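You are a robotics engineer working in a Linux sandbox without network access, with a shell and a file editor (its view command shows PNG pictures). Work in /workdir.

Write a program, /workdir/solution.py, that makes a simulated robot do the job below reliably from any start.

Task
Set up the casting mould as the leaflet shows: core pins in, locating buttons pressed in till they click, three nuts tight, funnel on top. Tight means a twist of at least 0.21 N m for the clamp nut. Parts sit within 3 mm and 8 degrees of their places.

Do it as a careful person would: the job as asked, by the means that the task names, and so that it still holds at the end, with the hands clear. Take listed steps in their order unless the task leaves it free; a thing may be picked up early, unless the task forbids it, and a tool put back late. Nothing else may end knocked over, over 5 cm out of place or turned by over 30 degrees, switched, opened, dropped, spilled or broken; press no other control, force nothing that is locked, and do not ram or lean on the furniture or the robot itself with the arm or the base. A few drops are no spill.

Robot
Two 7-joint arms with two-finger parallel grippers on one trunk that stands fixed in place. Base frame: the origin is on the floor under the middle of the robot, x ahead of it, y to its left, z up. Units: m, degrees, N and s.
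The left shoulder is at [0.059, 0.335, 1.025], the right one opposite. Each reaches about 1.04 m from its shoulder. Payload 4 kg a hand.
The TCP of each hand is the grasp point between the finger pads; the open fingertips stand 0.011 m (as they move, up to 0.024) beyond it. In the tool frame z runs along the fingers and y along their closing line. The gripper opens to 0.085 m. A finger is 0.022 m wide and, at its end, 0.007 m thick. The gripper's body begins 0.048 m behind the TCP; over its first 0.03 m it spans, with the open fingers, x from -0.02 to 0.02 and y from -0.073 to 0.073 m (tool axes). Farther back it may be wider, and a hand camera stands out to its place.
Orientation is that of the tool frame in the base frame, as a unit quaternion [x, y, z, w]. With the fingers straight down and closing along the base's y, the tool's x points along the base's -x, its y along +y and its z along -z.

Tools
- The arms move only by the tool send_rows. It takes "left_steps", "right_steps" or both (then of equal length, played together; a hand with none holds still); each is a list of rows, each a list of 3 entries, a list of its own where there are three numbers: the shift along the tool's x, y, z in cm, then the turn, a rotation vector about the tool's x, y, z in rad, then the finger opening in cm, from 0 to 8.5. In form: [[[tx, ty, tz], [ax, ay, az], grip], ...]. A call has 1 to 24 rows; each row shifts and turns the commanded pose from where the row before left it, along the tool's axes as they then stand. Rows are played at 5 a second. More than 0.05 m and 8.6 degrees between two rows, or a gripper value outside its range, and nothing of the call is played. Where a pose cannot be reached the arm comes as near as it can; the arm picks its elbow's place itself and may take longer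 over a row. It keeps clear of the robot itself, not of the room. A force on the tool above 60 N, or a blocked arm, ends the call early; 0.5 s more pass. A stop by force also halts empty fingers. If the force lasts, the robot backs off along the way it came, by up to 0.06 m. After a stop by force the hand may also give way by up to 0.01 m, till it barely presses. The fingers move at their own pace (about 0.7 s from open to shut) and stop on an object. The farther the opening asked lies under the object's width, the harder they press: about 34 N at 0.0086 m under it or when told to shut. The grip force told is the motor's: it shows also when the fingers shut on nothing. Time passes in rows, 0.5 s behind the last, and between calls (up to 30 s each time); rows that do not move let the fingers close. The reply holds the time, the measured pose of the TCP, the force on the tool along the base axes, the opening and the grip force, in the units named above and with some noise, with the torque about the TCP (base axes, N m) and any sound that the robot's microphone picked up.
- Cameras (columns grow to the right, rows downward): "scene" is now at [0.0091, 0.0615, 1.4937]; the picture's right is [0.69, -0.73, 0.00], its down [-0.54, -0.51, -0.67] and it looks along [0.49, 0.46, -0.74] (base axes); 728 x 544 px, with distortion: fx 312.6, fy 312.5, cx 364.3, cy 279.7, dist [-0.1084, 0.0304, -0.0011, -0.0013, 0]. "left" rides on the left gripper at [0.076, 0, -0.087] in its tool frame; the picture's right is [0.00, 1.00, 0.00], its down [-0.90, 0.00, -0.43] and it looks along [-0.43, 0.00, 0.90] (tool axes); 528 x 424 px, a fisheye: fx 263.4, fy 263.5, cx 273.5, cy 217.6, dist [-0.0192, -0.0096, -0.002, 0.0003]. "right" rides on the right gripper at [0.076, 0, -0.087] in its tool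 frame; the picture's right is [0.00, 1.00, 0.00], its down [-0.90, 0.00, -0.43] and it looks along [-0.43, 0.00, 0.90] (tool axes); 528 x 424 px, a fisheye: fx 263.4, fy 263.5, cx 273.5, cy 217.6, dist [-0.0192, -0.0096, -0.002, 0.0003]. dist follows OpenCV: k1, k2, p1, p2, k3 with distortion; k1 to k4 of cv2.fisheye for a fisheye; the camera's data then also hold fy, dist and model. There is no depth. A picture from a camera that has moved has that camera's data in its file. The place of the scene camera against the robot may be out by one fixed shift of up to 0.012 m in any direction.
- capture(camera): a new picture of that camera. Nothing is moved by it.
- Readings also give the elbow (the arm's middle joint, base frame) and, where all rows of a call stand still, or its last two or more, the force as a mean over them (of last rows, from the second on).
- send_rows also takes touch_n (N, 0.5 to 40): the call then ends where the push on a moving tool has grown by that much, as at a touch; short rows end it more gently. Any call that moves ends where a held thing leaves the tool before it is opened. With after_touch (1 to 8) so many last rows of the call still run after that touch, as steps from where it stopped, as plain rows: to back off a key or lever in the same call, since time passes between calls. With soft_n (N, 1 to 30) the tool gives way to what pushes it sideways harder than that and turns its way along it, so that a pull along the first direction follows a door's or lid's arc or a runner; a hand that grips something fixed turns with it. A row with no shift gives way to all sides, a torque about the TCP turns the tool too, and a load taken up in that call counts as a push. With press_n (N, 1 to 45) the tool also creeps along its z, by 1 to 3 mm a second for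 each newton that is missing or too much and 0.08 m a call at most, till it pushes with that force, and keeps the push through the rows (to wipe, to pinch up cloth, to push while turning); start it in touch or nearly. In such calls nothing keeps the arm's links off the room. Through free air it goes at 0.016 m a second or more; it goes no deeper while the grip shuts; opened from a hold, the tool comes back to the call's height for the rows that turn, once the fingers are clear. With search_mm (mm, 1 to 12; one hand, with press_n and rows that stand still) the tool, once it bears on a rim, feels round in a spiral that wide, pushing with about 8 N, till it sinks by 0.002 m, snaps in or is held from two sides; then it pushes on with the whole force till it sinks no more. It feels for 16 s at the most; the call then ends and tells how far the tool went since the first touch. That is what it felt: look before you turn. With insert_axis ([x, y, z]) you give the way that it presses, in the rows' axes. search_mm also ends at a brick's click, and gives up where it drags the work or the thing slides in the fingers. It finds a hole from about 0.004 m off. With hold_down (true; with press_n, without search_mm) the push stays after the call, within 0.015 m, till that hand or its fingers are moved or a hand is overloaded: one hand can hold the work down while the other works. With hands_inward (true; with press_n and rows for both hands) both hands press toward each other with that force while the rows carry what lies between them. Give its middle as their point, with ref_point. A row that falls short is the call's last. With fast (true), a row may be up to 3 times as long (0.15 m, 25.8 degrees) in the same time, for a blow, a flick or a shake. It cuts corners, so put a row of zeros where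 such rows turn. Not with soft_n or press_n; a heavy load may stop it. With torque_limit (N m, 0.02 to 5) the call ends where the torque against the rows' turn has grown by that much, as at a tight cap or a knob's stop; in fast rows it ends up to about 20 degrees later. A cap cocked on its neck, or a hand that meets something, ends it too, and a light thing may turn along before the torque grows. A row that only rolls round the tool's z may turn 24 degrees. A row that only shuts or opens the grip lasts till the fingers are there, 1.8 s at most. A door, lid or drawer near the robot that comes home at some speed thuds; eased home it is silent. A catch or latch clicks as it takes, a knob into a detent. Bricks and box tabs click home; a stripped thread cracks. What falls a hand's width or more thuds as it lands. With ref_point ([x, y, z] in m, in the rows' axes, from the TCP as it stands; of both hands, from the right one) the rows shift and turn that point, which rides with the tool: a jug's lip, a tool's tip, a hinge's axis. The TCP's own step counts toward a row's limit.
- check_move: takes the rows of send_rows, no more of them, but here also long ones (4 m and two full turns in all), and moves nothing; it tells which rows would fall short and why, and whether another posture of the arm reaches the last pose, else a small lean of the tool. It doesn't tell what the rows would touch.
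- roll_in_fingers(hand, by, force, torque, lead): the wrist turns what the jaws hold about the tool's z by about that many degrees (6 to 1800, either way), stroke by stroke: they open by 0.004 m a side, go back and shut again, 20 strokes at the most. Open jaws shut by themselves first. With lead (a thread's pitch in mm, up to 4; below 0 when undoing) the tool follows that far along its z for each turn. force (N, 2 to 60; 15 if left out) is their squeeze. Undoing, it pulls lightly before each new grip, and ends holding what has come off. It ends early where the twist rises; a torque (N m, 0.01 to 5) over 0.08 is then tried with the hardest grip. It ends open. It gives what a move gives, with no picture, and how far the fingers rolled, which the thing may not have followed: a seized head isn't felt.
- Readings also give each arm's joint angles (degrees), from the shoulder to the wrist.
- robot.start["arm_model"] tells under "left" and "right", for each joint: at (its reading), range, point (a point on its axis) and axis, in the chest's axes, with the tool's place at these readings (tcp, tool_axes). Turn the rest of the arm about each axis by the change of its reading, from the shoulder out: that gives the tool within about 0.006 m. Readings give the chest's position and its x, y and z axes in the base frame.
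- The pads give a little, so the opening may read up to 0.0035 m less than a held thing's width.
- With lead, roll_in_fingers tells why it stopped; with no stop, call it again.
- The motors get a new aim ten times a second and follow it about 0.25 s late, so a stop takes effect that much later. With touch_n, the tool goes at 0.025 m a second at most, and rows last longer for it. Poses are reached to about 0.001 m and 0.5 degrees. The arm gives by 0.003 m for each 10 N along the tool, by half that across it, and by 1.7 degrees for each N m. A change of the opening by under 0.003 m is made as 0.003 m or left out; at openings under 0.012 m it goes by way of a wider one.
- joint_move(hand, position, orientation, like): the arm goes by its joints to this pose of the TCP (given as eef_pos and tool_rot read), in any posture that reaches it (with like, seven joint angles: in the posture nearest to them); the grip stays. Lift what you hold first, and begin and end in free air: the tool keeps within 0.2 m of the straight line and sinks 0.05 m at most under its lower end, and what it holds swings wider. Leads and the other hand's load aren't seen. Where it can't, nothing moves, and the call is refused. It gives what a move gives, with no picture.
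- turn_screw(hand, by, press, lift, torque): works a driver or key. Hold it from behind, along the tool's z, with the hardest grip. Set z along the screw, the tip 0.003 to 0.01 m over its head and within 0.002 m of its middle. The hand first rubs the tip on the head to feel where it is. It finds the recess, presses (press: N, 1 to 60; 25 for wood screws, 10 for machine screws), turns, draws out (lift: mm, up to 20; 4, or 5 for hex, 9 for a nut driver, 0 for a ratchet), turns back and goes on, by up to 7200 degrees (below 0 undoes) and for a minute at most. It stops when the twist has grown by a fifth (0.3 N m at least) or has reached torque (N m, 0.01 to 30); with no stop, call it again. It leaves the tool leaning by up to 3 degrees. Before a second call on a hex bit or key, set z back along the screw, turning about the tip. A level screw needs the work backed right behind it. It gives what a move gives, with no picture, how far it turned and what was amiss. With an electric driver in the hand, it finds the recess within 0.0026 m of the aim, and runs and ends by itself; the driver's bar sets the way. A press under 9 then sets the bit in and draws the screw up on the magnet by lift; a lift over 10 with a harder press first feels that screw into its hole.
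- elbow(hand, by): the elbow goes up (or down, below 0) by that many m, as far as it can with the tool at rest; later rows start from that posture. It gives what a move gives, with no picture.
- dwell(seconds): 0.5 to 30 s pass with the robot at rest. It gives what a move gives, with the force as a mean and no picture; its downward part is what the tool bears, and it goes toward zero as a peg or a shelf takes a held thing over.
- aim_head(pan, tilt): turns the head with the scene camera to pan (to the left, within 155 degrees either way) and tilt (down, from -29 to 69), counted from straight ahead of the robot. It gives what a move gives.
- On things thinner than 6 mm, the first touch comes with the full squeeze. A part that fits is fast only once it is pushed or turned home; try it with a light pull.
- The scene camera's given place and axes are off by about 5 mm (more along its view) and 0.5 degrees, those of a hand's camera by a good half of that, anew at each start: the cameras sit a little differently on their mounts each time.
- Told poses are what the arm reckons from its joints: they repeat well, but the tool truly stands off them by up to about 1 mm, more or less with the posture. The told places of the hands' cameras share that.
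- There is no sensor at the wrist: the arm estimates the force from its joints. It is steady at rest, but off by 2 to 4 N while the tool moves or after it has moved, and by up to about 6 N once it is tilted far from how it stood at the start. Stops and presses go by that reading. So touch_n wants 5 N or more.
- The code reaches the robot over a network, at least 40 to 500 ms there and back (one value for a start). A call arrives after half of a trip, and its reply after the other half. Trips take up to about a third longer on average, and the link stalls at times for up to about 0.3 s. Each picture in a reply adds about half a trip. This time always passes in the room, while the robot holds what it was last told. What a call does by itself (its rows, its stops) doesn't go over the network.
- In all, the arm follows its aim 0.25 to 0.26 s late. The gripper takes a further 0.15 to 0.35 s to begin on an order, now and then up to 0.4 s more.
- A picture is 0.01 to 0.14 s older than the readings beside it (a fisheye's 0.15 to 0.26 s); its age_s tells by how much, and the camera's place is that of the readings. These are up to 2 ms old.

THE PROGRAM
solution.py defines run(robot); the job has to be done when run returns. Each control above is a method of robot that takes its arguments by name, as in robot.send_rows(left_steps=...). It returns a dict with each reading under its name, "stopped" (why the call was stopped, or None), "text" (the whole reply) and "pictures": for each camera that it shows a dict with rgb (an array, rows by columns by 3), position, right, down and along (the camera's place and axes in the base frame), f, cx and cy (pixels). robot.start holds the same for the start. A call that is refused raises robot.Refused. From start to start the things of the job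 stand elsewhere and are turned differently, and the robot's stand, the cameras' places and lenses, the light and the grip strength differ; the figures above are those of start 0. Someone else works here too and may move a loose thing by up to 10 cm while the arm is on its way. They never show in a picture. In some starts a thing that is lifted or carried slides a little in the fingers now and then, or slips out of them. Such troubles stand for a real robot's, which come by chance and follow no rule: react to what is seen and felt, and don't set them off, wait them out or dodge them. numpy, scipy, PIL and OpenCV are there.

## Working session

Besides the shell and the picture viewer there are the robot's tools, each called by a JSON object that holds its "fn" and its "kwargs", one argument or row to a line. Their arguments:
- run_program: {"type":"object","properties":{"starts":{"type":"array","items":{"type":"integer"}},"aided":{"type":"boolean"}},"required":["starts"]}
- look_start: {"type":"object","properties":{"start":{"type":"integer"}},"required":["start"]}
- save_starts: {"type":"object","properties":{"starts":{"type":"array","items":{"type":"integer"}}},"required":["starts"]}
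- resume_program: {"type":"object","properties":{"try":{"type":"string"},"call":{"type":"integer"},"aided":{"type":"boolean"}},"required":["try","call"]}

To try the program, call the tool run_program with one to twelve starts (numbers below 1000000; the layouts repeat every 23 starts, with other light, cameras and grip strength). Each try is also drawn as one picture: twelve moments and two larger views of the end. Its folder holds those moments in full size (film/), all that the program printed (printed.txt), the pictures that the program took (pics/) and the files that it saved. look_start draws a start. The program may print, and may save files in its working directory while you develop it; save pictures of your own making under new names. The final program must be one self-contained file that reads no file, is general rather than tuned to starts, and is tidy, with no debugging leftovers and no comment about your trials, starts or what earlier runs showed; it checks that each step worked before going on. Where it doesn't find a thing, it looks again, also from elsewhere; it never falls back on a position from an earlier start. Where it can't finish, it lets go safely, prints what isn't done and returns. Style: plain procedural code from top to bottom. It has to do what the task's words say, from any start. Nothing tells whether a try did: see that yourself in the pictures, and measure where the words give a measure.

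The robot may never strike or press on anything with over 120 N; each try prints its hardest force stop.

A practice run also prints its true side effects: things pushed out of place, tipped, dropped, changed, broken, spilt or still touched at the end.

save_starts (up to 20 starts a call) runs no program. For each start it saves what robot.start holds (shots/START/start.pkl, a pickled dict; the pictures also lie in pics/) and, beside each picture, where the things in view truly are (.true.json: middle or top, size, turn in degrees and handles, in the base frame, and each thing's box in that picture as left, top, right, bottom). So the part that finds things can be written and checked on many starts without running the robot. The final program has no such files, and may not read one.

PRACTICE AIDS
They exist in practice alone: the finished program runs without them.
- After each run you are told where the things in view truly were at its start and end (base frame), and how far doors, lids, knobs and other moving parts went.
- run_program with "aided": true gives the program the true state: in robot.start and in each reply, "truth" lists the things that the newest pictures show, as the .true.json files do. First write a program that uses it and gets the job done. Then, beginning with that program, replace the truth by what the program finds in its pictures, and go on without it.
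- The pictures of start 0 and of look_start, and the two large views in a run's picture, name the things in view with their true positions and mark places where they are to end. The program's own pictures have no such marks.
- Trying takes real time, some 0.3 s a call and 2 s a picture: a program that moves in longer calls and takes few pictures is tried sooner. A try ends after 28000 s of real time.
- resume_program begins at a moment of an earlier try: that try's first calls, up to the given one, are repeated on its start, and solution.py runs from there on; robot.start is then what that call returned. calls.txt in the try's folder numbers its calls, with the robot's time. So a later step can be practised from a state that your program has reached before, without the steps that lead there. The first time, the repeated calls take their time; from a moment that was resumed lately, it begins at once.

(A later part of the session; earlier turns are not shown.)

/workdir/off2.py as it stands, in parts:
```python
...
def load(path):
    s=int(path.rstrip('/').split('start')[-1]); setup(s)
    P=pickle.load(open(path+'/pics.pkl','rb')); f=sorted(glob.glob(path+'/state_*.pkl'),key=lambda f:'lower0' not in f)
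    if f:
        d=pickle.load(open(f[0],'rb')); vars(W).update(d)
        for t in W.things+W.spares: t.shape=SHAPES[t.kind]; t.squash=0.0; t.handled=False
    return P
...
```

View /workdir/runs/061_start94/film.png

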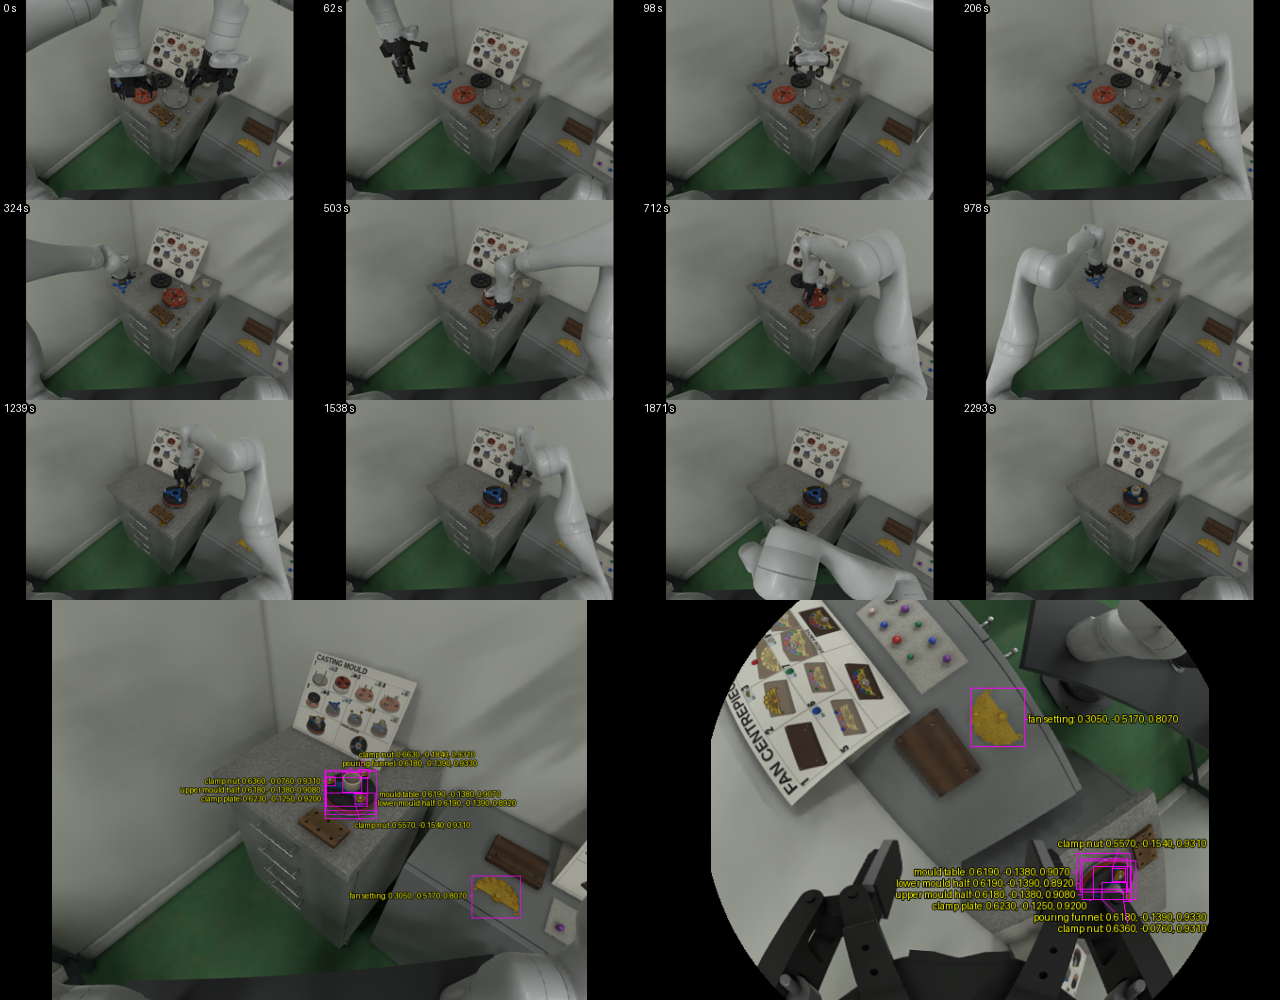

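```bash
cd /workdir && head -5 runs/061_start94/calls.txt; grep -c -i click runs/06[01]_start*/calls.txt; cat runs/061_start94/pics/997_right.json | head -40; sed -n '/^def run/,$p' solution.py
```

```text
1 14.2 s joint_move
2 29.0 s joint_move
3 30.1 s aim_head
4 30.2 s capture
5 33.8 s send_rows
runs/060_start84/calls.txt:0
runs/060_start85/calls.txt:0
runs/060_start86/calls.txt:0
runs/060_start87/calls.txt:0
runs/060_start88/calls.txt:0
runs/060_start89/calls.txt:0
runs/060_start90/calls.txt:0
runs/060_start91/calls.txt:0
runs/061_start92/calls.txt:0
runs/061_start93/calls.txt:0
runs/061_start94/calls.txt:0
runs/061_start95/calls.txt:0
runs/061_start96/calls.txt:0
runs/061_start97/calls.txt:0
{"position": [0.6312, -0.134, 1.0718], "right": [0.2549, -0.967, -0.0005], "down": [-0.8732, -0.2305, 0.4294], "along": [-0.4153, -0.109, -0.9031], "f": 263.4, "cx": 273.5, "cy": 217.6, "fy": 263.5, "dist": [-0.0192, -0.0096, -0.002, 0.0003], "model": "fisheye", "age_s": 0.232}def run_down(hand, pose):
    """Spins the nut down its thread till the wrist feels it bear."""
    for torque in (0.3, 0.3, 0.3, 0.3, 0.3, 0.25, 0.2):
        settle(hand, pose)
        reply = call("roll_in_fingers", hand=hand, by=720, force=15, torque=torque, lead=1.25)
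        W.arms[hand].command = measured(hand)
        if "twist at the wrist rose" in reply["text"]:
            return
    raise Trouble("the nut does not run down")


def hard_stroke(hand, pose, wanted):
    """Turns the nut in small steps with the hardest grip, till it bears the wanted twist at rest. Tells the last twist.

    Single readings scatter, so a twist is the mean of three, less what the open hand reads.
    """
    opening, twists = W.arms[hand].opening, []

    def twist_at(angle):
        follow(hand, [rolled(pose, angle)])
        return W.now[hand + "_torque"][2]

    settle(hand, rolled(pose, SWEEP))
    angles = np.arange(SWEEP - 3, -SWEEP, -3)
    idle = np.mean([twist_at(angle) for angle in angles[:5]])
    set_opening(hand, 0)
    for angle in angles[5:]:
        twists.append(twist_at(angle) - idle)
        if sum(twists[-3:]) / 3 > wanted:
            break
    set_opening(hand, opening)
    return sum(twists[-3:]) / 3


def tighten(nut):
    """Runs the nut down and tightens it well beyond the 0.21 N m asked for; less will do if the fingers keep slipping."""
    opening = 0.044
    hand, pose = from_above_pose(nut, 0.005, opening, SWEEP)
    W.arms[hand].opening = opening
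    travel(hand, shifted(pose, HOVER * UP))
    run_down(hand, pose)
    for wanted in (0.42, 0.42, 0.38, 0.34, 0.3, 0.27):
        twist = hard_stroke(hand, pose, wanted)
        if twist > wanted:
            print("A nut is tight at %.2f N m." % twist)
            return rise(hand)
    raise Trouble("the nut does not get tight")


# ---------------------------------------------------------------- the job

def feel_bench():
    """Takes the bench's exact height from a light touch of the shut fingertips on a free spot."""
    table = the("table")
    for spot in list(free_spots(part("pin", table.position), nearest_hand(table.position)))[:3]:
        hand, pose = from_above_pose(part("pin", spot), 0, 0)
        W.arms[hand].opening = 0
        with suppress(Trouble):
            travel(hand, shifted(pose, 0.015 * UP))
            touched = follow(hand, [shifted(pose, -0.015 * UP)], pace=0.002, touch_n=6)
            error = where(hand)[2] - pose[2]
            rise(hand)
            if touched and abs(error) < 0.005:
                W.top += error
                for thing in W.things + W.spares:
                    thing.position[2] += error
                return


def survey(askew):
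    """Sets the hand cameras right and finds the bench and everything on it."""
    for arm in W.arms.values():
        arm.camera_fix = np.zeros(6)
    W.middle = find_station()
    W.top, W.bench, W.things = W.middle[2], None, []
    nearest, other = sorted(HANDS, key=lambda hand: gap(W.arms[hand].shoulder, W.middle))
    W.hands = [nearest, other] if gap(W.arms[other].shoulder, W.middle) < 0.85 else [nearest]
    views = [view for hand in W.hands for view in overview(hand, askew)]
    W.middle = np.median([disc for disc in map(red_disc, views) if disc is not None] or [W.middle], axis=0)
    W.top = W.middle[2]
    calibrate([balance(view) for view in views], 0.0015, 0.018)
    calibrate(views, 0.0014, 0.008)
    away = bearing(W.middle) - 90
    yaw = away + wrap(yaw_of(find_rack(views)) - away, 180)
    foot = find_leaflet(views, yaw)
    find_bench(views, foot, yaw)
    views += scan()
    calibrate(views, 0.0014, 0.008)
    find_bench(views, foot, yaw)
    W.things = [find_rack(W.scanned)]
    take_stock(W.scanned)
    feel_bench()
    calibrate(views, 0.0011, 0.003, 0.00005)


def recover():
    """Frees the hands after a trouble: a part still held is put back, one that slipped is to be looked for."""
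    for hand in W.hands:
        arm = W.arms[hand]
        arm.command = measured(hand)
        with suppress(Trouble):
            if arm.held:
                set_opening(hand, 0)
            rise(hand, max(W.top + STUD_TOP + HOVER - where(hand)[2], 0))
            if arm.held:
                set_down(hand, arm.grip.pose)
                W.seat_tried = False
        if arm.held:
            drop(hand)
            set_opening(hand, arm.grip.opening)
            rise(hand)


def install(kind, index):
    """Brings one part into its seat and makes it fast there."""
    W.sounds, W.seat_tried, troubles = "", False, []
    for _ in range(20):
        try:
            if not W.mould_known:
                find_mould(host_of(seat_of(kind)))
            seat = seat_of(kind, index)
            found = W.seat_tried and find_in_seat(seat)
            if found:
                W.things = [thing for thing in W.things if not (thing.kind == kind and thing.astray)]
                if ring(seat):
                    press_down(found, seat)
                if kind == "button" and "snap" not in W.sounds:
                    press_home(seat)
                if kind == "nut":
                    tighten(seat)
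                W.things.append(seat)
                return
            W.seat_tried = False
            thing = fetch(kind)
            move = plan(thing, seat)
            thing.failures += 1
            if move is None:
                make_room(thing)
            elif move.goal == "seat":
                put_in(thing, index, move)
            else:
                move_on_bench(thing, move)
            thing.failures -= 1
        except FAULTS as trouble:
            print("%s %d: %s" % (kind, index + 1, trouble))
            recover()
            troubles.append(str(trouble))
            if troubles.count(troubles[-1]) > 5:
                break
    raise Trouble("the %s could not be put in" % kind)


def get_ready():
    """Surveys the bench from the arms' rest poses; if that fails, again with other views."""
    for askew in (0, 25, 50):
        try:
            for hand in HANDS:
                swing_to(hand, rest_pose(hand))
            return survey(askew)
        except FAULTS as trouble:
            print("survey: %s" % trouble)
            recover()
    raise Trouble("the bench could not be surveyed")


def run(robot):
    W.robot, W.now, W.sounds, W.chance = robot, dict(robot.start), "", np.random.default_rng(0)
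    W.bench, W.things, W.hands, W.scanned, W.mould_known = None, [], [], [], False
    W.arms = {hand: read_arm(hand) for hand in HANDS}
    steps = [(kind, index) for kind, count in STEPS.items() for index in range(count)]
    try:
        get_ready()
        while steps:
            install(*steps[0])
            steps.pop(0)
        print("The mould is set up.")
    except Trouble as trouble:
        print("Not done: %s (%s)" % (", ".join("%s %d" % (kind, index + 1) for kind, index in steps), trouble))
    for hand in W.hands:
        with suppress(Trouble):
            go(hand, rest_pose(hand))
```

```bash
cd /workdir && grep -n "^def " solution.py | awk -F'def ' '{print $1 $2}' | cut -c1-110 | tail -75
```

```text
1196:largest(mask):
1203:furniture():
1221:solids(*skip):
1227:red_disc(view):
1252:balls_of(hand):
1258:travel(hand, goal):
1266:go(hand, goal):
1279:in_sight(pose, target, around):
1284:look_poses(hand, target, spot, around, hiding, tilts, prefer):
1297:look(hand, target, spot, hiding, earlier=(), tilts=(0, 15, 30, 45, -20)):
1311:look_at(hand, thing, earlier=()):
1320:look_around(place):
1328:nearest_hand(place):
1332:scan():
1345:overview(hand, askew):
1361:find_station():
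1372:find_rack(views):
1379:take_stock(views):
1388:confirm(thing):
1408:seek(thing):
1419:fetch(kind):
1434:update(thing, fitted):
1453:seat_of(kind, index=0):
1464:guide_length(seat):
1469:with_tip_at(tip, yaw, tilt, opening):
1474:grasp_upright(thing, turn, tilt, side, along):
1491:grasp_lying(thing, turn, tilt, _, along):
1501:grasp_waist(thing, turn, tilt, pivot, _):
1516:grasp(thing, choice):
1522:body_balls(thing):
1533:in_hand(thing, position, axes):
1541:as_held(held, position, axes):
1548:upright_pose(held, place, yaw, part_yaw=None):
1556:seating_pose(held, seat, yaw):
1560:laying_pose(grip, place, yaw):
1567:rating(hand, pose, opening, rise, around, least_room=0.0005):
1582:choices(thing):
1606:grips(thing):
1625:beneath(thing):
1632:cheapest(goal, usable, targets, cost_of):
1643:around_seat(seat, *skip):
1649:plan_to_seat(thing, seat, usable):
1664:free_spots(thing, hand):
1682:plan_to_bench(goal, thing, usable):
1702:plan(thing, seat):
1716:carried(hand):
1723:fit_held_ring(thing, view, frame, give):
1732:look_in_hand(hand, view):
1748:rise(hand, by=HOVER):
1754:shut(hand, thing, breadth):
1765:pick(thing, grip):
1803:let_go(hand):
1811:set_down(hand, pose):
1819:move_on_bench(thing, move):
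1828:make_room(thing):
1841:host_of(seat):
1846:refit_mould(host, views):
1856:find_mould(host):
1872:highest_hole(thing):
1877:slip_over_studs(hand, yaw):
1907:lower_into_seat(hand, index, yaw):
1933:put_in(thing, index, move):
1953:find_in_seat(seat):
1976:from_above_pose(seat, level, opening, sweep=0):
1989:press_home(button):
2004:press_down(thing, seat):
2027:run_down(hand, pose):
2038:hard_stroke(hand, pose, wanted):
2061:tighten(nut):
2078:feel_bench():
2096:survey(askew):
2122:recover():
2140:install(kind, index):
2179:get_ready():
2192:run(robot):
```

```bash
cd /workdir && sed -n 1841,2026p solution.py
```

```text
def host_of(seat):
    """The part of the mould whose holes or studs the seat belongs to."""
    return the({"pin": "lower", "button": "lower", "funnel": "plate"}.get(seat.kind, "table"))


def refit_mould(host, views):
    """Corrects the mould's place by what the pictures show of one of its parts. Tells whether that was there."""
    loads = [carried(hand) for hand in W.hands if W.arms[hand].held]
    found = touch_up(host, views, solids_among(others(host, the("table")) + loads))
    W.mould_known = convincing(found) or found.score > 0.38
    if W.mould_known:
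        update(host, found)
    return W.mould_known


def find_mould(host):
    """Fixes the place of the mould by two close pictures; if it is not there, looks around for it first."""
    hand = nearest_hand(host.position)
    for _ in range(2):
        views = [look_at(hand, host)]
        views.append(look_at(hand, host, views))
        if refit_mould(host, views):
            return
        top, views = [thing for thing in mould() if thing.shape.period][-1], look_around(host.position)
        shifts = level_grid([0.02, 0.02], 0, 0.1, 0.04).reshape(-1, 3)
        found = max((fit(moved(top, shift), views, 0.022, []) for shift in shifts), key=lambda trial: trial.score)
        if convincing(found):
            update(top, found)
    raise Trouble("the mould is not found")


def highest_hole(thing):
    """The level of the ring's underside at the highest of its holes for the studs."""
    return thing.position[2] + (STUD_CIRCLE * heading(THIRDS) @ thing.axes[2]).max()


def slip_over_studs(hand, yaw):
    """Lowers the held ring over the studs. Where it lands on one, it is tried a little to one side.

    The holes of a squashed rubber ring do not match the studs, so the grip is eased as it comes to their tips;
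    from there the ring may glide down ahead of the fingers.
    """
    arm = W.arms[hand]
    seat = seat_of(arm.held.thing.kind)
    guide = guide_length(seat)
    for ahead, aside, turn in ((0, 0, 0), (0, 0, 0), (0, 1, 0), (0, -1, 0), (1, 0, 0), (-1, 0, 0), (0, 0, 1), (0, 0, -1)):
        seen = look_in_hand(hand, balance(capture(hand)))
        if not seen or abs(carried(hand).axes[:, 2] @ measured(hand)[1][:, 1]) > np.radians(3):
            raise Trouble("the %s lies askew in the fingers" % seat.kind)
        aim = moved(seat, turn_z(yaw) @ [0.001 * ahead, 0.001 * aside, 0], 0.014 * turn * UP)
        pose = unwound(hand, seating_pose(arm.held, aim, yaw))
        settle(hand, shifted(pose, (guide + 0.004) * UP))
        follow(hand, [shifted(pose, guide * UP)], pace=0.002)
        set_opening(hand, arm.grip.eased)
        follow(hand, [shifted(pose, (guide - 0.01) * UP)], pace=0.001, touch_n=10)
        if look_in_hand(hand, balance(capture(hand))) and highest_hole(carried(hand)) < W.top + STUD_TOP - 0.005:
            follow(hand, [shifted(pose, -0.0005 * UP)], pace=0.003, touch_n=10)
            return
        set_opening(hand, 0)
        if width(hand) < 0.005:
            return
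        rise(hand, 0.018)
    W.mould_known = False
    raise Trouble("the %s does not go over the studs" % seat.kind)


def lower_into_seat(hand, index, yaw):
    """Lowers the held part into its hole or onto its stud. Where it lands on an edge, the hand feels round for the way in."""
    kind = W.arms[hand].held.thing.kind

    def entered():
        return carried(hand).position[2] - seat.position[2] < 0.65 * guide_length(seat) or "snap" in W.sounds

    for attempt in range(2):
        view = balance(capture(hand))
        if attempt and not small(seat_of(kind)):
            look_in_hand(hand, view)
        if not refit_mould(host_of(seat_of(kind)), [view]):
            raise Trouble("the mould is not where it was")
        seat = seat_of(kind, index)
        pose = unwound(hand, seating_pose(W.arms[hand].held, seat, yaw))
        settle(hand, shifted(pose, (guide_length(seat) + 0.006) * UP))
        follow(hand, [shifted(pose, -0.008 * UP)], pace=0.002, touch_n=7)
        if not entered():
            play(hand, [], press_n=10, search_mm=4, insert_axis=(-UP @ tool_axes(pose)).tolist())
        if entered():
            return
        rise(hand, 0.014)
    W.mould_known = False
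    raise Trouble("the %s does not go in" % kind)


def put_in(thing, index, move):
    """Takes the part to its seat. A ring hides the studs, so the hand first looks at them from where it will bring it."""
    hand, seat = move.grip.hand, seat_of(thing.kind, index)
    if ring(thing):
        travel(hand, shifted(seating_pose(move.grip.held, seat, move.yaw), (guide_length(seat) + 0.025) * UP))
        if not refit_mould(host_of(seat), [balance(capture(hand))]):
            raise Trouble("the mould is not where it was")
    pick(thing, move.grip)
    W.seat_tried = True
    travel(hand, shifted(seating_pose(W.arms[hand].held, seat, move.yaw), (guide_length(seat) + 0.014) * UP))
    if ring(thing):
        slip_over_studs(hand, move.yaw)
    else:
        lower_into_seat(hand, index, move.yaw)
    if thing.kind == "button" and "snap" not in W.sounds:
        follow(hand, [shifted(where(hand), -0.012 * UP)], pace=0.002, touch_n=12)
    let_go(hand)
    thing.astray = True


def find_in_seat(seat):
    """The part as the pictures show it in its seat or on the way into it, or None."""
    hand, views = nearest_hand(seat.position), []
    hiding = solids_of(the("lower")) if small(seat) else ()
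    highest = {"pin": 0.005, "button": 0.005, "funnel": 0.008, "nut": 0.012}.get(seat.kind, guide_length(seat) - 0.005)
    W.things.append(seat)
    try:
        for _ in range(2):
            views.append(look_at(hand, seat, views))
            lifts = np.arange(-0.002, highest + 0.008, 0.008 if ring(seat) else 0.001)
            trials = [search(moved(seat, lift * UP), views, 0.001, 0.0005, solids=hiding) for lift in lifts]
            if ring(seat):
                trials = [refine(trial, views, [0.001, 0.001, 0.005, 3, 3, 1], ranges=FAR) for trial in trials]
            found = max(trials, key=lambda trial: trial.score)
            found.score *= resemblance(found, views, hiding)
            in_line = gap(found.position, seat.position) < 0.004 and -0.005 < found.position[2] - seat.position[2] < highest
            if in_line and convincing(found):
                return found
        return None
    finally:
        W.things = others(seat)


def from_above_pose(seat, level, opening, sweep=0):
    """A hand and its pose with the fingers straight down, their tips at that level over the seat, free to roll by sweep."""
    around = around_seat(seat, *[thing for thing in mould() if gap(thing.position, seat.position) < 0.005])

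    def cost(hand, pose):
        ratings = [rating(hand, rolled(pose, by), opening, HOVER, around) for by in {-sweep, 0, sweep}]
        return np.minimum(ratings, 100).mean() + 0.3 * effort(where(hand), pose)

    poses = [(hand, unwound(hand, with_tip_at(seat.position + level * UP, yaw, 0, opening)))
             for hand in W.hands for yaw in range(0, 360, 15)]
    return min(poses, key=lambda item: cost(*item))


def press_home(button):
    """Presses the button with the shut fingertips, harder each time, till it clicks."""
    hand, pose = from_above_pose(button, button.shape.height, 0)
    W.arms[hand].opening = 0
    for force in (15, 25, 35):
        travel(hand, shifted(pose, 0.012 * UP))
        follow(hand, [shifted(pose, -0.012 * UP)], pace=0.002, touch_n=force)
        rise(hand, 0.025)
        if "snap" in W.sounds:
            return
    W.seat_tried = False
    lose("button", button.position)
    raise Trouble("the button does not click")


def press_down(thing, seat):
    """Presses a ring that has stuck on the studs down with the shut fingertips, on its high side."""
    for force in (15, 20, 25, 30):
        if thing is None:
            break
        if highest_hole(thing) < seat.position[2] + 0.003:
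            return
        high = bearing(-thing.axes[:, 2])
        highest_arm = high - wrap(high - yaw_of(thing), 120)
        spot = thing.position + (0.025 * heading(high) if rubber(thing) else 0.045 * heading(highest_arm))
        hand, pose = from_above_pose(part(thing.kind, spot), thing.shape.height, 0)
        W.arms[hand].opening = 0
        travel(hand, shifted(pose, 0.015 * UP))
        home = shifted(pose, (seat.position[2] - spot[2]) * UP)
        follow(hand, [shifted(home, -0.004 * UP)], pace=0.003, touch_n=force)
        felt = where(hand)[2] - home[2]
        rise(hand, 0.06)
        thing = find_in_seat(seat)
        if thing and abs(felt) < 0.0015 and highest_hole(thing) < seat.position[2] + 0.006:
            return
    raise Trouble("the %s does not go down the studs" % seat.kind)
```

```bash
cd /workdir && cat > audit.py <<'E'
import json,glob,os,re,sys,cv2,numpy as np
C={}
def proj(m,p):
    d=np.array(p)-m['position']; v=np.array([d@m['right'],d@m['down'],d@m['along']])
    th=np.arctan2(np.hypot(v[0],v[1]),v[2]); k=m['dist']
    r=th*(1+k[0]*th**2+k[1]*th**4+k[2]*th**6+k[3]*th**8)/np.hypot(v[0],v[1])
    return m['cx']+m['f']*r*v[0], m['cy']+m['fy']*r*v[1], np.linalg.norm(d), th
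def crops(run,c):
    out=[]
    for j in sorted(glob.glob(run+'/pics/*_left.json')+glob.glob(run+'/pics/*_right.json'),key=lambda s:int(os.path.basename(s).split('_')[0])):
        m=json.load(open(j)); u,v,d,th=proj(m,c)
        if d<0.26 and th<0.6:
            im=cv2.imread(j[:-4]+'png'); h=int(m['f']*0.095/d)
            cr=cv2.getRectSubPix(im,(2*h,2*h),(float(u),float(v)))
            cr=cv2.resize(cr,(250,250),interpolation=cv2.INTER_CUBIC)
            hsv=cv2.cvtColor(cr,cv2.COLOR_BGR2HSV)
            red=(((hsv[...,0]<10)|(hsv[...,0]>172))&(hsv[...,1]>130)&(hsv[...,2]>60)).mean()
            out.append((int(os.path.basename(j).split('_')[0]),cr,red))
    return out
rows=[]
for run,c in [('061_start92',(.535,.39)),('061_start93',(.39,-.535)),('061_start94',(.619,-.138)),('061_start95',(.619,-.138)),('061_start96',(.619,-.138)),('061_start97',(.619,-.138))]:
    o=crops('runs/'+run,(*c,.905))
    reds=[i for i,x in enumerate(o) if x[2]>0.15]
    i=reds[-1]
    pick=[o[i-1],o[i],o[min(i+2,len(o)-1)],o[-2],o[-1]]
    r=[]
    for n,cr,_ in pick:
        cr=cr.copy(); cv2.putText(cr,'%s #%d'%(run[-2:],n),(3,14),0,0.5,(0,255,255),1); r.append(cr)
    rows.append(np.hstack(r))
cv2.imwrite('v/audit_a.png',np.vstack(rows[:3])); cv2.imwrite('v/audit_b.png',np.vstack(rows[3:]))
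E
python audit.py
```

```text
(no output)
```

View /workdir/v/audit_a.png

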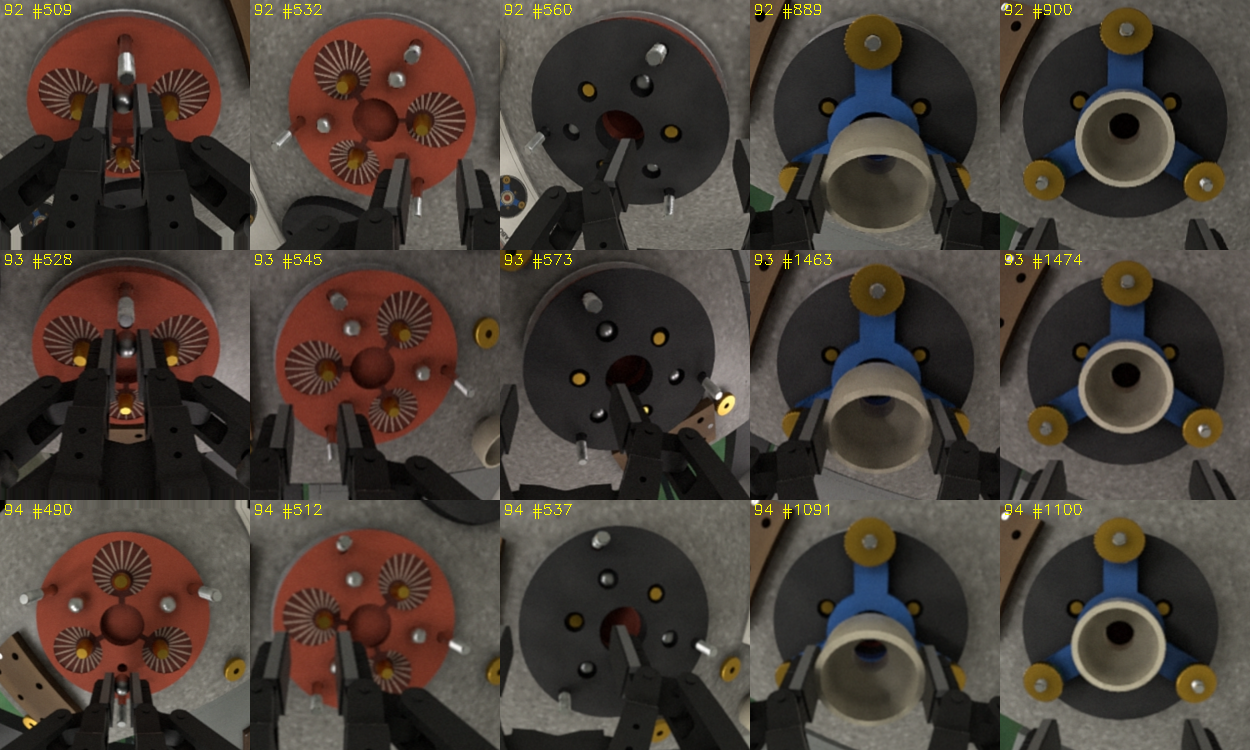

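View /workdir/v/audit_b.png

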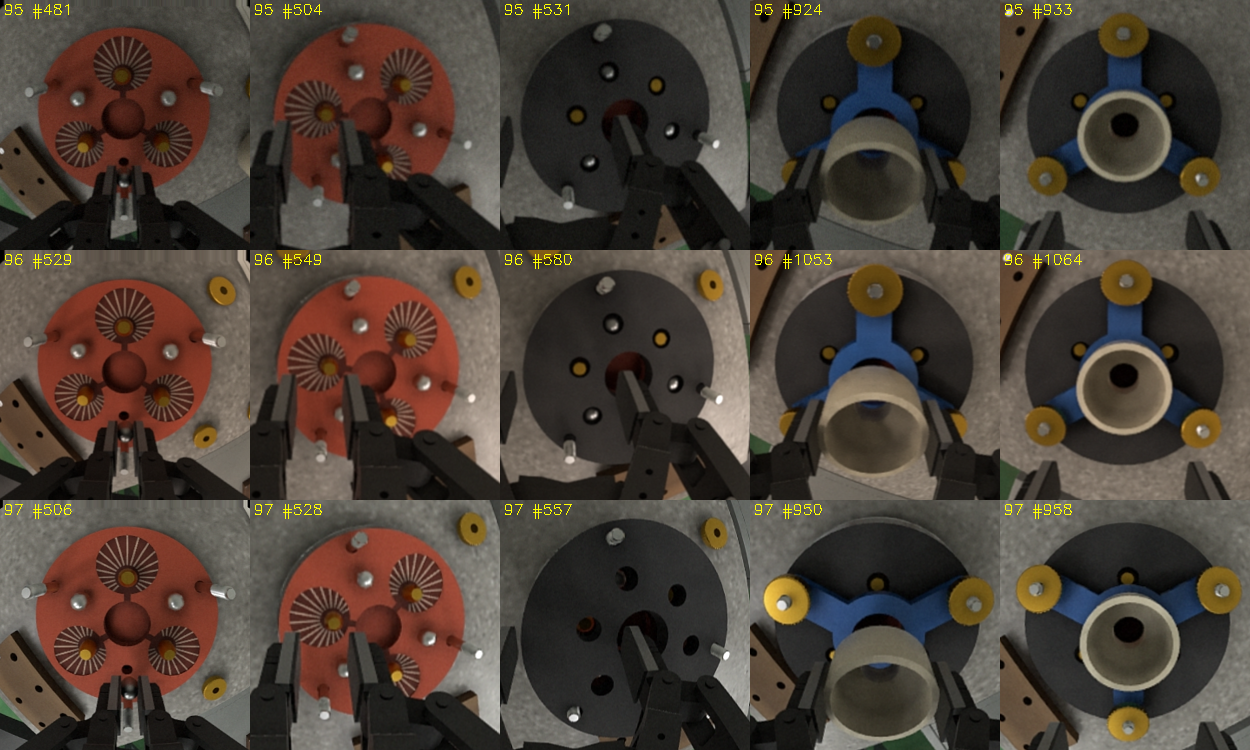

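{"fn": "run_program", "kwargs": {
  "starts": [98,99,100,101,102,103,104,105,106]
}}

```text
start 98: the program ran to its end; ended at 2146 s after 955 calls; force stops 0; side effects: none; picture: runs/062_start98/film.png
truly, at the start (base frame, m): mould table middle [0.619, -0.138, 0.907], turned -135.0 degrees; lower mould half middle [0.662, 0.083, 0.878], turned 138.0 degrees; core pin middle [0.471, -0.161, 0.882], turned -35.0 degrees; core pin middle [0.44, -0.142, 0.882], turned -49.0 degrees; core pin middle [0.578, 0.016, 0.882], turned 79.0 degrees; upper mould half middle [0.801, -0.066, 0.878], turned -150.0 degrees; clamp plate middle [0.793, 0.193, 0.874], turned 38.0 degrees; pouring funnel middle [0.639, -0.284, 0.893], turned -143.0 degrees; locating button middle [0.505, -0.214, 0.877], turned -178.0 degrees; locating button middle [0.494, -0.122, 0.877], turned -26.0 degrees; locating button middle [0.625, -0.352, 0.877], turned 124.0 degrees; clamp nut middle [0.694, -0.229, 0.877], turned -131.0 degrees; clamp nut middle [0.746, -0.384, 0.877], turned 4.0 degrees; clamp nut middle [0.696, -0.352, 0.877], turned 37.0 degrees; fan setting middle [0.305, -0.517, 0.807], turned -135.0 degrees
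truly, at the end (base frame, m): mould table middle [0.619, -0.138, 0.907], turned -135.0 degrees; lower mould half middle [0.619, -0.138, 0.892], turned -15.0 degrees; core pin middle [0.653, -0.129, 0.903], turned -111.0 degrees; core pin middle [0.609, -0.172, 0.903], turned 10.0 degrees; core pin middle [0.593, -0.112, 0.903], turned -87.0 degrees; upper mould half middle [0.619, -0.138, 0.908], turned -135.0 degrees; clamp plate middle [0.622, -0.125, 0.92], turned -15.0 degrees; pouring funnel middle [0.619, -0.137, 0.933], turned 127.0 degrees; locating button middle [0.646, -0.166, 0.903], turned -63.0 degrees; locating button middle [0.629, -0.101, 0.903], turned 2.0 degrees; locating button middle [0.581, -0.148, 0.903], turned -10.0 degrees; clamp nut middle [0.664, -0.184, 0.931], turned -151.0 degrees; clamp nut middle [0.557, -0.154, 0.931], turned 139.0 degrees; clamp nut middle [0.636, -0.076, 0.931], turned -39.0 degrees; fan setting middle [0.305, -0.517, 0.807], turned -135.0 degrees
truly, parts that move: top drawer slides from 0 (shut) to 445 (open) mm: 0 at the start, 0 to 0 on the way, 0 at the end; second drawer slides from 0 (shut) to 445 (open) mm: 0 at the start, 0 to 0 on the way, 0 at the end
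A nut is tight at 0.42 N m.
A nut is tight at 0.42 N m.
A nut is tight at 0.43 N m.
The mould is set up.

start 99: the program ran to its end; ended at 2153 s after 861 calls; force stops 0; side effects: none; picture: runs/062_start99/film.png
truly, at the start (base frame, m): mould table middle [0.619, -0.138, 0.907], turned -135.0 degrees; lower mould half middle [0.668, 0.053, 0.878], turned -115.0 degrees; core pin middle [0.502, -0.174, 0.882], turned 117.0 degrees; core pin middle [0.437, -0.028, 0.882], turned 125.0 degrees; core pin middle [0.447, -0.172, 0.882], turned 103.0 degrees; upper mould half middle [0.801, -0.065, 0.878], turned -150.0 degrees; clamp plate middle [0.779, 0.183, 0.874], turned -134.0 degrees; pouring funnel middle [0.685, -0.308, 0.893], turned 112.0 degrees; locating button middle [0.606, -0.292, 0.877], turned -104.0 degrees; locating button middle [0.408, -0.099, 0.877], turned -96.0 degrees; locating button middle [0.454, -0.122, 0.877], turned -96.0 degrees; clamp nut middle [0.736, -0.213, 0.877], turned -128.0 degrees; clamp nut middle [0.756, -0.366, 0.877], turned -137.0 degrees; clamp nut middle [0.548, -0.235, 0.877], turned -136.0 degrees
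truly, at the end (base frame, m): mould table middle [0.619, -0.138, 0.907], turned -135.0 degrees; lower mould half middle [0.619, -0.138, 0.892], turned -15.0 degrees; core pin middle [0.653, -0.128, 0.903], turned 12.0 degrees; core pin middle [0.609, -0.172, 0.903], turned 125.0 degrees; core pin middle [0.593, -0.113, 0.903], turned 89.0 degrees; upper mould half middle [0.619, -0.138, 0.908], turned -135.0 degrees; clamp plate middle [0.623, -0.124, 0.92], turned -15.0 degrees; pouring funnel middle [0.62, -0.137, 0.933], turned -38.0 degrees; locating button middle [0.646, -0.165, 0.903], turned 154.0 degrees; locating button middle [0.581, -0.148, 0.903], turned -14.0 degrees; clamp nut middle [0.664, -0.183, 0.931], turned 154.0 degrees; clamp nut middle [0.557, -0.154, 0.931], turned -24.0 degrees; clamp nut middle [0.635, -0.076, 0.931], turned -127.0 degrees; fan setting middle [0.305, -0.517, 0.807], turned -135.0 degrees
truly, parts that move: top drawer slides from 0 (shut) to 445 (open) mm: 0 at the start, 0 to 0 on the way, 0 at the end; second drawer slides from 0 (shut) to 445 (open) mm: 0 at the start, 0 to 0 on the way, 0 at the end
A nut is tight at 0.51 N m.
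A nut is tight at 0.52 N m.
A nut is tight at 0.53 N m.
The mould is set up.

start 100: the program ran to its end; ended at 2566 s after 940 calls; force stops 0; side effects: none; picture: runs/062_start100/film.png
truly, at the start (base frame, m): mould table middle [0.6, -0.167, 0.907], turned -135.0 degrees; lower mould half middle [0.668, 0.053, 0.878], turned -115.0 degrees; core pin middle [0.47, -0.021, 0.882], turned 87.0 degrees; core pin middle [0.499, 0.034, 0.882], turned -9.0 degrees; core pin middle [0.703, -0.26, 0.882], turned -106.0 degrees; upper mould half middle [0.801, -0.065, 0.878], turned -150.0 degrees; clamp plate middle [0.765, 0.184, 0.874], turned -140.0 degrees; pouring funnel middle [0.658, -0.305, 0.893], turned 35.0 degrees; locating button middle [0.748, 0.197, 0.876], turned 128.0 degrees; locating button middle [0.466, -0.138, 0.877], turned -44.0 degrees; locating button middle [0.4, -0.066, 0.877], turned -29.0 degrees; clamp nut middle [0.415, -0.115, 0.877], turned 91.0 degrees; clamp nut middle [0.737, -0.193, 0.877], turned 113.0 degrees; clamp nut middle [0.753, -0.352, 0.877], turned -111.0 degrees; fan setting middle [0.305, -0.517, 0.807], turned -135.0 degrees
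truly, at the end (base frame, m): mould table middle [0.6, -0.167, 0.907], turned -135.0 degrees; lower mould half middle [0.599, -0.168, 0.892], turned -135.0 degrees; core pin middle [0.59, -0.203, 0.903], turned 120.0 degrees; core pin middle [0.573, -0.142, 0.903], turned -84.0 degrees; core pin middle [0.633, -0.159, 0.903], turned 120.0 degrees; upper mould half middle [0.599, -0.168, 0.908], turned -135.0 degrees; clamp plate middle [0.587, -0.17, 0.92], turned 105.0 degrees; pouring funnel middle [0.6, -0.168, 0.933], turned -115.0 degrees; locating button middle [0.626, -0.196, 0.903], turned 85.0 degrees; clamp nut middle [0.538, -0.184, 0.931], turned -178.0 degrees; clamp nut middle [0.616, -0.106, 0.931], turned 1.0 degrees; clamp nut middle [0.645, -0.213, 0.931], turned -86.0 degrees; fan setting middle [0.305, -0.517, 0.807], turned -135.0 degrees
truly, parts that move: top drawer slides from 0 (shut) to 445 (open) mm: 0 at the start, 0 to 0 on the way, 0 at the end; second drawer slides from 0 (shut) to 445 (open) mm: 0 at the start, 0 to 0 on the way, 0 at the end
A nut is tight at 0.50 N m.
A nut is tight at 0.49 N m.
A nut is tight at 0.46 N m.
The mould is set up.

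start 101: the program ran to its end; ended at 2377 s after 1101 calls; force stops 0; side effects: none; picture: runs/062_start101/film.png
truly, at the start (base frame, m): mould table middle [0.599, -0.121, 0.907], turned -134.0 degrees; lower mould half middle [0.668, 0.053, 0.878], turned -115.0 degrees; core pin middle [0.435, -0.112, 0.882], turned -11.0 degrees; core pin middle [0.49, -0.001, 0.882], turned 38.0 degrees; core pin middle [0.396, -0.078, 0.882], turned 83.0 degrees; upper mould half middle [0.801, -0.066, 0.878], turned -150.0 degrees; clamp plate middle [0.787, 0.21, 0.874], turned 36.0 degrees; pouring funnel middle [0.641, -0.261, 0.893], turned -135.0 degrees; locating button middle [0.679, -0.223, 0.877], turned 141.0 degrees; locating button middle [0.428, -0.054, 0.877], turned 86.0 degrees; locating button middle [0.487, -0.172, 0.877], turned -127.0 degrees; clamp nut middle [0.723, -0.308, 0.877], turned -26.0 degrees; clamp nut middle [0.75, -0.389, 0.877], turned -34.0 degrees; clamp nut middle [0.663, -0.342, 0.877], turned 92.0 degrees
truly, at the end (base frame, m): mould table middle [0.599, -0.121, 0.907], turned -134.0 degrees; lower mould half middle [0.599, -0.121, 0.892], turned 106.0 degrees; core pin middle [0.633, -0.111, 0.903], turned -161.0 degrees; core pin middle [0.572, -0.096, 0.903], turned 127.0 degrees; core pin middle [0.589, -0.155, 0.903], turned 6.0 degrees; upper mould half middle [0.599, -0.121, 0.908], turned 106.0 degrees; clamp plate middle [0.603, -0.107, 0.92], turned -14.0 degrees; pouring funnel middle [0.599, -0.121, 0.933], turned -105.0 degrees; locating button middle [0.627, -0.148, 0.903], turned 111.0 degrees; locating button middle [0.561, -0.132, 0.903], turned 101.0 degrees; locating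 button middle [0.608, -0.083, 0.903], turned 172.0 degrees; clamp nut middle [0.645, -0.165, 0.931], turned 148.0 degrees; clamp nut middle [0.615, -0.059, 0.931], turned 4.0 degrees; clamp nut middle [0.537, -0.138, 0.931], turned -178.0 degrees; fan setting middle [0.305, -0.517, 0.807], turned -135.0 degrees
truly, parts that move: top drawer slides from 0 (shut) to 445 (open) mm: 0 at the start, 0 to 0 on the way, 0 at the end; second drawer slides from 0 (shut) to 445 (open) mm: 0 at the start, 0 to 0 on the way, 0 at the end
A nut is tight at 0.40 N m.
A nut is tight at 0.44 N m.
A nut is tight at 0.35 N m.
The mould is set up.

start 102: the program ran to its end; ended at 2304 s after 1107 calls; force stops 0; side effects: none; picture: runs/062_start102/film.png
truly, at the start (base frame, m): mould table middle [0.619, -0.138, 0.907], turned -135.0 degrees; lower mould half middle [0.668, 0.053, 0.878], turned -115.0 degrees; core pin middle [0.457, -0.15, 0.882], turned 33.0 degrees; core pin middle [0.472, 0.006, 0.882], turned -36.0 degrees; core pin middle [0.586, -0.286, 0.882], turned 156.0 degrees; upper mould half middle [0.801, -0.065, 0.878], turned -150.0 degrees; clamp plate middle [0.778, 0.175, 0.874], turned -128.0 degrees; pouring funnel middle [0.769, -0.424, 0.893], turned 39.0 degrees; locating button middle [0.516, 0.031, 0.877], turned 112.0 degrees; locating button middle [0.521, -0.209, 0.877], turned 137.0 degrees; locating button middle [0.419, -0.103, 0.877], turned -169.0 degrees; clamp nut middle [0.667, -0.292, 0.877], turned 50.0 degrees; clamp nut middle [0.559, -0.238, 0.877], turned 145.0 degrees; clamp nut middle [0.757, -0.336, 0.877], turned -134.0 degrees; fan setting middle [0.305, -0.517, 0.807], turned -135.0 degrees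; leaflet middle [0.229, -0.901, 0.933], turned -135.0 degrees
truly, at the end (base frame, m): mould table middle [0.618, -0.138, 0.907], turned -136.0 degrees; lower mould half middle [0.618, -0.139, 0.892], turned 104.0 degrees; core pin middle [0.608, -0.173, 0.903], turned 89.0 degrees; core pin middle [0.653, -0.129, 0.903], turned -93.0 degrees; core pin middle [0.593, -0.113, 0.903], turned 96.0 degrees; upper mould half middle [0.618, -0.138, 0.908], turned -136.0 degrees; clamp plate middle [0.627, -0.147, 0.92], turned -136.0 degrees; pouring funnel middle [0.618, -0.137, 0.933], turned 154.0 degrees; locating button middle [0.58, -0.148, 0.903], turned -27.0 degrees; locating button middle [0.645, -0.167, 0.903], turned -95.0 degrees; clamp nut middle [0.556, -0.153, 0.931], turned 163.0 degrees; clamp nut middle [0.636, -0.076, 0.931], turned 119.0 degrees; clamp nut middle [0.663, -0.184, 0.931], turned -128.0 degrees; fan setting middle [0.305, -0.517, 0.807], turned -135.0 degrees
truly, parts that move: top drawer slides from 0 (shut) to 445 (open) mm: 0 at the start, 0 to 0 on the way, 0 at the end; second drawer slides from 0 (shut) to 445 (open) mm: 0 at the start, 0 to 0 on the way, 0 at the end
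A nut is tight at 0.42 N m.
A nut is tight at 0.36 N m.
A nut is tight at 0.47 N m.
The mould is set up.

start 103: the program ran to its end; ended at 2673 s after 1113 calls; force stops 0; side effects: none; picture: runs/062_start103/film.png
truly, at the start (base frame, m): mould table middle [0.595, -0.132, 0.907], turned -140.0 degrees; lower mould half middle [0.668, 0.053, 0.878], turned -115.0 degrees; core pin middle [0.441, -0.151, 0.882], turned -96.0 degrees; core pin middle [0.587, -0.302, 0.882], turned -105.0 degrees; core pin middle [0.733, -0.209, 0.882], turned 124.0 degrees; upper mould half middle [0.801, -0.066, 0.878], turned -150.0 degrees; clamp plate middle [0.859, 0.135, 0.874], turned -129.0 degrees; pouring funnel middle [0.739, -0.413, 0.893], turned 121.0 degrees; locating button middle [0.412, -0.076, 0.877], turned 40.0 degrees; locating button middle [0.418, -0.122, 0.877], turned -138.0 degrees; locating button middle [0.518, 0.025, 0.877], turned 141.0 degrees; clamp nut middle [0.788, -0.354, 0.877], turned -133.0 degrees; clamp nut middle [0.635, -0.322, 0.877], turned 172.0 degrees; clamp nut middle [0.688, -0.243, 0.877], turned -160.0 degrees; fan setting middle [0.305, -0.517, 0.807], turned -135.0 degrees
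truly, at the end (base frame, m): mould table middle [0.595, -0.132, 0.907], turned -141.0 degrees; lower mould half middle [0.595, -0.132, 0.892], turned 99.0 degrees; core pin middle [0.582, -0.165, 0.903], turned -96.0 degrees; core pin middle [0.63, -0.126, 0.903], turned 175.0 degrees; core pin middle [0.572, -0.104, 0.903], turned 169.0 degrees; upper mould half middle [0.595, -0.132, 0.908], turned 99.0 degrees; clamp plate middle [0.582, -0.133, 0.92], turned 99.0 degrees; pouring funnel middle [0.595, -0.132, 0.933], turned 180.0 degrees; locating button middle [0.619, -0.162, 0.903], turned -46.0 degrees; clamp nut middle [0.532, -0.142, 0.931], turned -35.0 degrees; clamp nut middle [0.618, -0.072, 0.931], turned -162.0 degrees; clamp nut middle [0.636, -0.181, 0.931], turned 152.0 degrees; fan setting middle [0.305, -0.517, 0.807], turned -135.0 degrees
truly, parts that move: top drawer slides from 0 (shut) to 445 (open) mm: 0 at the start, 0 to 0 on the way, 0 at the end; second drawer slides from 0 (shut) to 445 (open) mm: 0 at the start, 0 to 0 on the way, 0 at the end
lower 1: the lower slipped out of the fingers
A nut is tight at 0.40 N m.
A nut is tight at 0.45 N m.
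A nut is tight at 0.40 N m.
The mould is set up.

start 104: the program ran to its end; ended at 2306 s after 956 calls; force stops 0; side effects: none; picture: runs/062_start104/film.png
truly, at the start (base frame, m): mould table middle [0.619, -0.138, 0.907], turned -135.0 degrees; lower mould half middle [0.668, 0.053, 0.878], turned -115.0 degrees; core pin middle [0.859, 0.181, 0.882], turned 154.0 degrees; core pin middle [0.467, -0.11, 0.882], turned 69.0 degrees; core pin middle [0.609, -0.301, 0.882], turned 63.0 degrees; upper mould half middle [0.801, -0.065, 0.878], turned -150.0 degrees; clamp plate middle [0.771, 0.165, 0.874], turned -135.0 degrees; pouring funnel middle [0.677, -0.248, 0.893], turned -125.0 degrees; locating button middle [0.42, -0.068, 0.877], turned 112.0 degrees; locating button middle [0.584, -0.261, 0.877], turned 38.0 degrees; locating button middle [0.467, 0.003, 0.877], turned -116.0 degrees; clamp nut middle [0.749, -0.332, 0.877], turned -65.0 degrees; clamp nut middle [0.694, -0.348, 0.877], turned 138.0 degrees; clamp nut middle [0.487, -0.183, 0.877], turned -25.0 degrees; fan setting middle [0.305, -0.517, 0.807], turned -135.0 degrees
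truly, at the end (base frame, m): mould table middle [0.619, -0.138, 0.907], turned -135.0 degrees; lower mould half middle [0.619, -0.138, 0.892], turned 105.0 degrees; core pin middle [0.594, -0.113, 0.903], turned -7.0 degrees; core pin middle [0.61, -0.173, 0.903], turned 9.0 degrees; core pin middle [0.653, -0.129, 0.903], turned -131.0 degrees; upper mould half middle [0.619, -0.139, 0.908], turned 105.0 degrees; clamp plate middle [0.623, -0.125, 0.92], turned -15.0 degrees; pouring funnel middle [0.619, -0.138, 0.933], turned 25.0 degrees; locating button middle [0.647, -0.166, 0.903], turned 104.0 degrees; clamp nut middle [0.664, -0.183, 0.931], turned 135.0 degrees; clamp nut middle [0.557, -0.154, 0.931], turned -112.0 degrees; clamp nut middle [0.635, -0.076, 0.931], turned -50.0 degrees; fan setting middle [0.305, -0.517, 0.807], turned -135.0 degrees
truly, parts that move: top drawer slides from 0 (shut) to 445 (open) mm: 0 at the start, 0 to 0 on the way, 0 at the end; second drawer slides from 0 (shut) to 445 (open) mm: 0 at the start, 0 to 0 on the way, 0 at the end
A nut is tight at 0.49 N m.
A nut is tight at 0.48 N m.
A nut is tight at 0.47 N m.
The mould is set up.

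start 105: the program ran to its end; ended at 2245 s after 886 calls; force stops 0; side effects: none; picture: runs/062_start105/film.png
truly, at the start (base frame, m): mould table middle [0.611, -0.139, 0.907], turned -134.0 degrees; lower mould half middle [0.668, 0.053, 0.878], turned -115.0 degrees; core pin middle [0.695, -0.253, 0.882], turned 53.0 degrees; core pin middle [0.531, -0.207, 0.882], turned -121.0 degrees; core pin middle [0.476, -0.168, 0.882], turned -78.0 degrees; upper mould half middle [0.801, -0.066, 0.878], turned -150.0 degrees; clamp plate middle [0.777, 0.166, 0.874], turned -124.0 degrees; pouring funnel middle [0.625, -0.294, 0.893], turned -137.0 degrees; locating button middle [0.411, -0.094, 0.877], turned 42.0 degrees; locating button middle [0.471, -0.008, 0.877], turned 95.0 degrees; locating button middle [0.485, -0.216, 0.877], turned -57.0 degrees; clamp nut middle [0.671, -0.385, 0.877], turned -50.0 degrees; clamp nut middle [0.746, -0.206, 0.877], turned 136.0 degrees; clamp nut middle [0.757, -0.42, 0.877], turned 70.0 degrees
truly, at the end (base frame, m): mould table middle [0.611, -0.139, 0.907], turned -134.0 degrees; lower mould half middle [0.611, -0.139, 0.892], turned -134.0 degrees; core pin middle [0.586, -0.114, 0.903], turned -82.0 degrees; core pin middle [0.602, -0.174, 0.903], turned 148.0 degrees; core pin middle [0.645, -0.129, 0.903], turned -122.0 degrees; upper mould half middle [0.611, -0.139, 0.908], turned 106.0 degrees; clamp plate middle [0.614, -0.126, 0.92], turned -14.0 degrees; pouring funnel middle [0.611, -0.139, 0.933], turned 133.0 degrees; locating button middle [0.639, -0.167, 0.903], turned 98.0 degrees; locating button middle [0.574, -0.15, 0.903], turned 61.0 degrees; clamp nut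 middle [0.627, -0.077, 0.931], turned -77.0 degrees; clamp nut middle [0.657, -0.184, 0.931], turned -131.0 degrees; clamp nut middle [0.55, -0.157, 0.931], turned 118.0 degrees; fan setting middle [0.305, -0.517, 0.807], turned -135.0 degrees
truly, parts that move: top drawer slides from 0 (shut) to 445 (open) mm: 0 at the start, 0 to 0 on the way, 0 at the end; second drawer slides from 0 (shut) to 445 (open) mm: 0 at the start, 0 to 0 on the way, 0 at the end
A nut is tight at 0.43 N m.
A nut is tight at 0.44 N m.
A nut is tight at 0.45 N m.
The mould is set up.

start 106: the program ran to its end; ended at 2542 s after 977 calls; force stops 0; side effects: none; picture: runs/062_start106/film.png
truly, at the start (base frame, m): mould table middle [0.619, -0.138, 0.907], turned -135.0 degrees; lower mould half middle [0.668, 0.053, 0.878], turned -115.0 degrees; core pin middle [0.579, -0.268, 0.882], turned -47.0 degrees; core pin middle [0.47, -0.177, 0.882], turned 58.0 degrees; core pin middle [0.516, -0.194, 0.882], turned 147.0 degrees; upper mould half middle [0.801, -0.065, 0.878], turned -150.0 degrees; clamp plate middle [0.764, 0.204, 0.874], turned -134.0 degrees; pouring funnel middle [0.623, -0.298, 0.893], turned -136.0 degrees; locating button middle [0.749, 0.175, 0.879], turned -76.0 degrees; locating button middle [0.435, -0.122, 0.877], turned 63.0 degrees; locating button middle [0.545, -0.217, 0.877], turned -76.0 degrees; clamp nut middle [0.677, -0.243, 0.877], turned 103.0 degrees; clamp nut middle [0.721, -0.324, 0.877], turned 3.0 degrees; clamp nut middle [0.754, -0.375, 0.877], turned 172.0 degrees
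truly, at the end (base frame, m): mould table middle [0.619, -0.138, 0.907], turned -135.0 degrees; lower mould half middle [0.619, -0.138, 0.892], turned 105.0 degrees; core pin middle [0.61, -0.172, 0.903], turned -59.0 degrees; core pin middle [0.593, -0.111, 0.903], turned 58.0 degrees; core pin middle [0.653, -0.128, 0.903], turned 58.0 degrees; upper mould half middle [0.619, -0.137, 0.908], turned 105.0 degrees; clamp plate middle [0.628, -0.147, 0.92], turned -135.0 degrees; pouring funnel middle [0.62, -0.137, 0.933], turned 74.0 degrees; locating button middle [0.581, -0.147, 0.903], turned 68.0 degrees; locating button middle [0.646, -0.165, 0.903], turned 19.0 degrees; clamp nut middle [0.664, -0.183, 0.931], turned -92.0 degrees; clamp nut middle [0.635, -0.076, 0.931], turned 151.0 degrees; clamp nut middle [0.557, -0.154, 0.931], turned -55.0 degrees; fan setting middle [0.305, -0.517, 0.807], turned -135.0 degrees
truly, parts that move: top drawer slides from 0 (shut) to 445 (open) mm: 0 at the start, 0 to 0 on the way, 0 at the end; second drawer slides from 0 (shut) to 445 (open) mm: 0 at the start, 0 to 0 on the way, 0 at the end
pin 2: the pin is no longer where it was
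A nut is tight at 0.43 N m.
A nut is tight at 0.43 N m.
A nut is tight at 0.55 N m.
The mould is set up.
```

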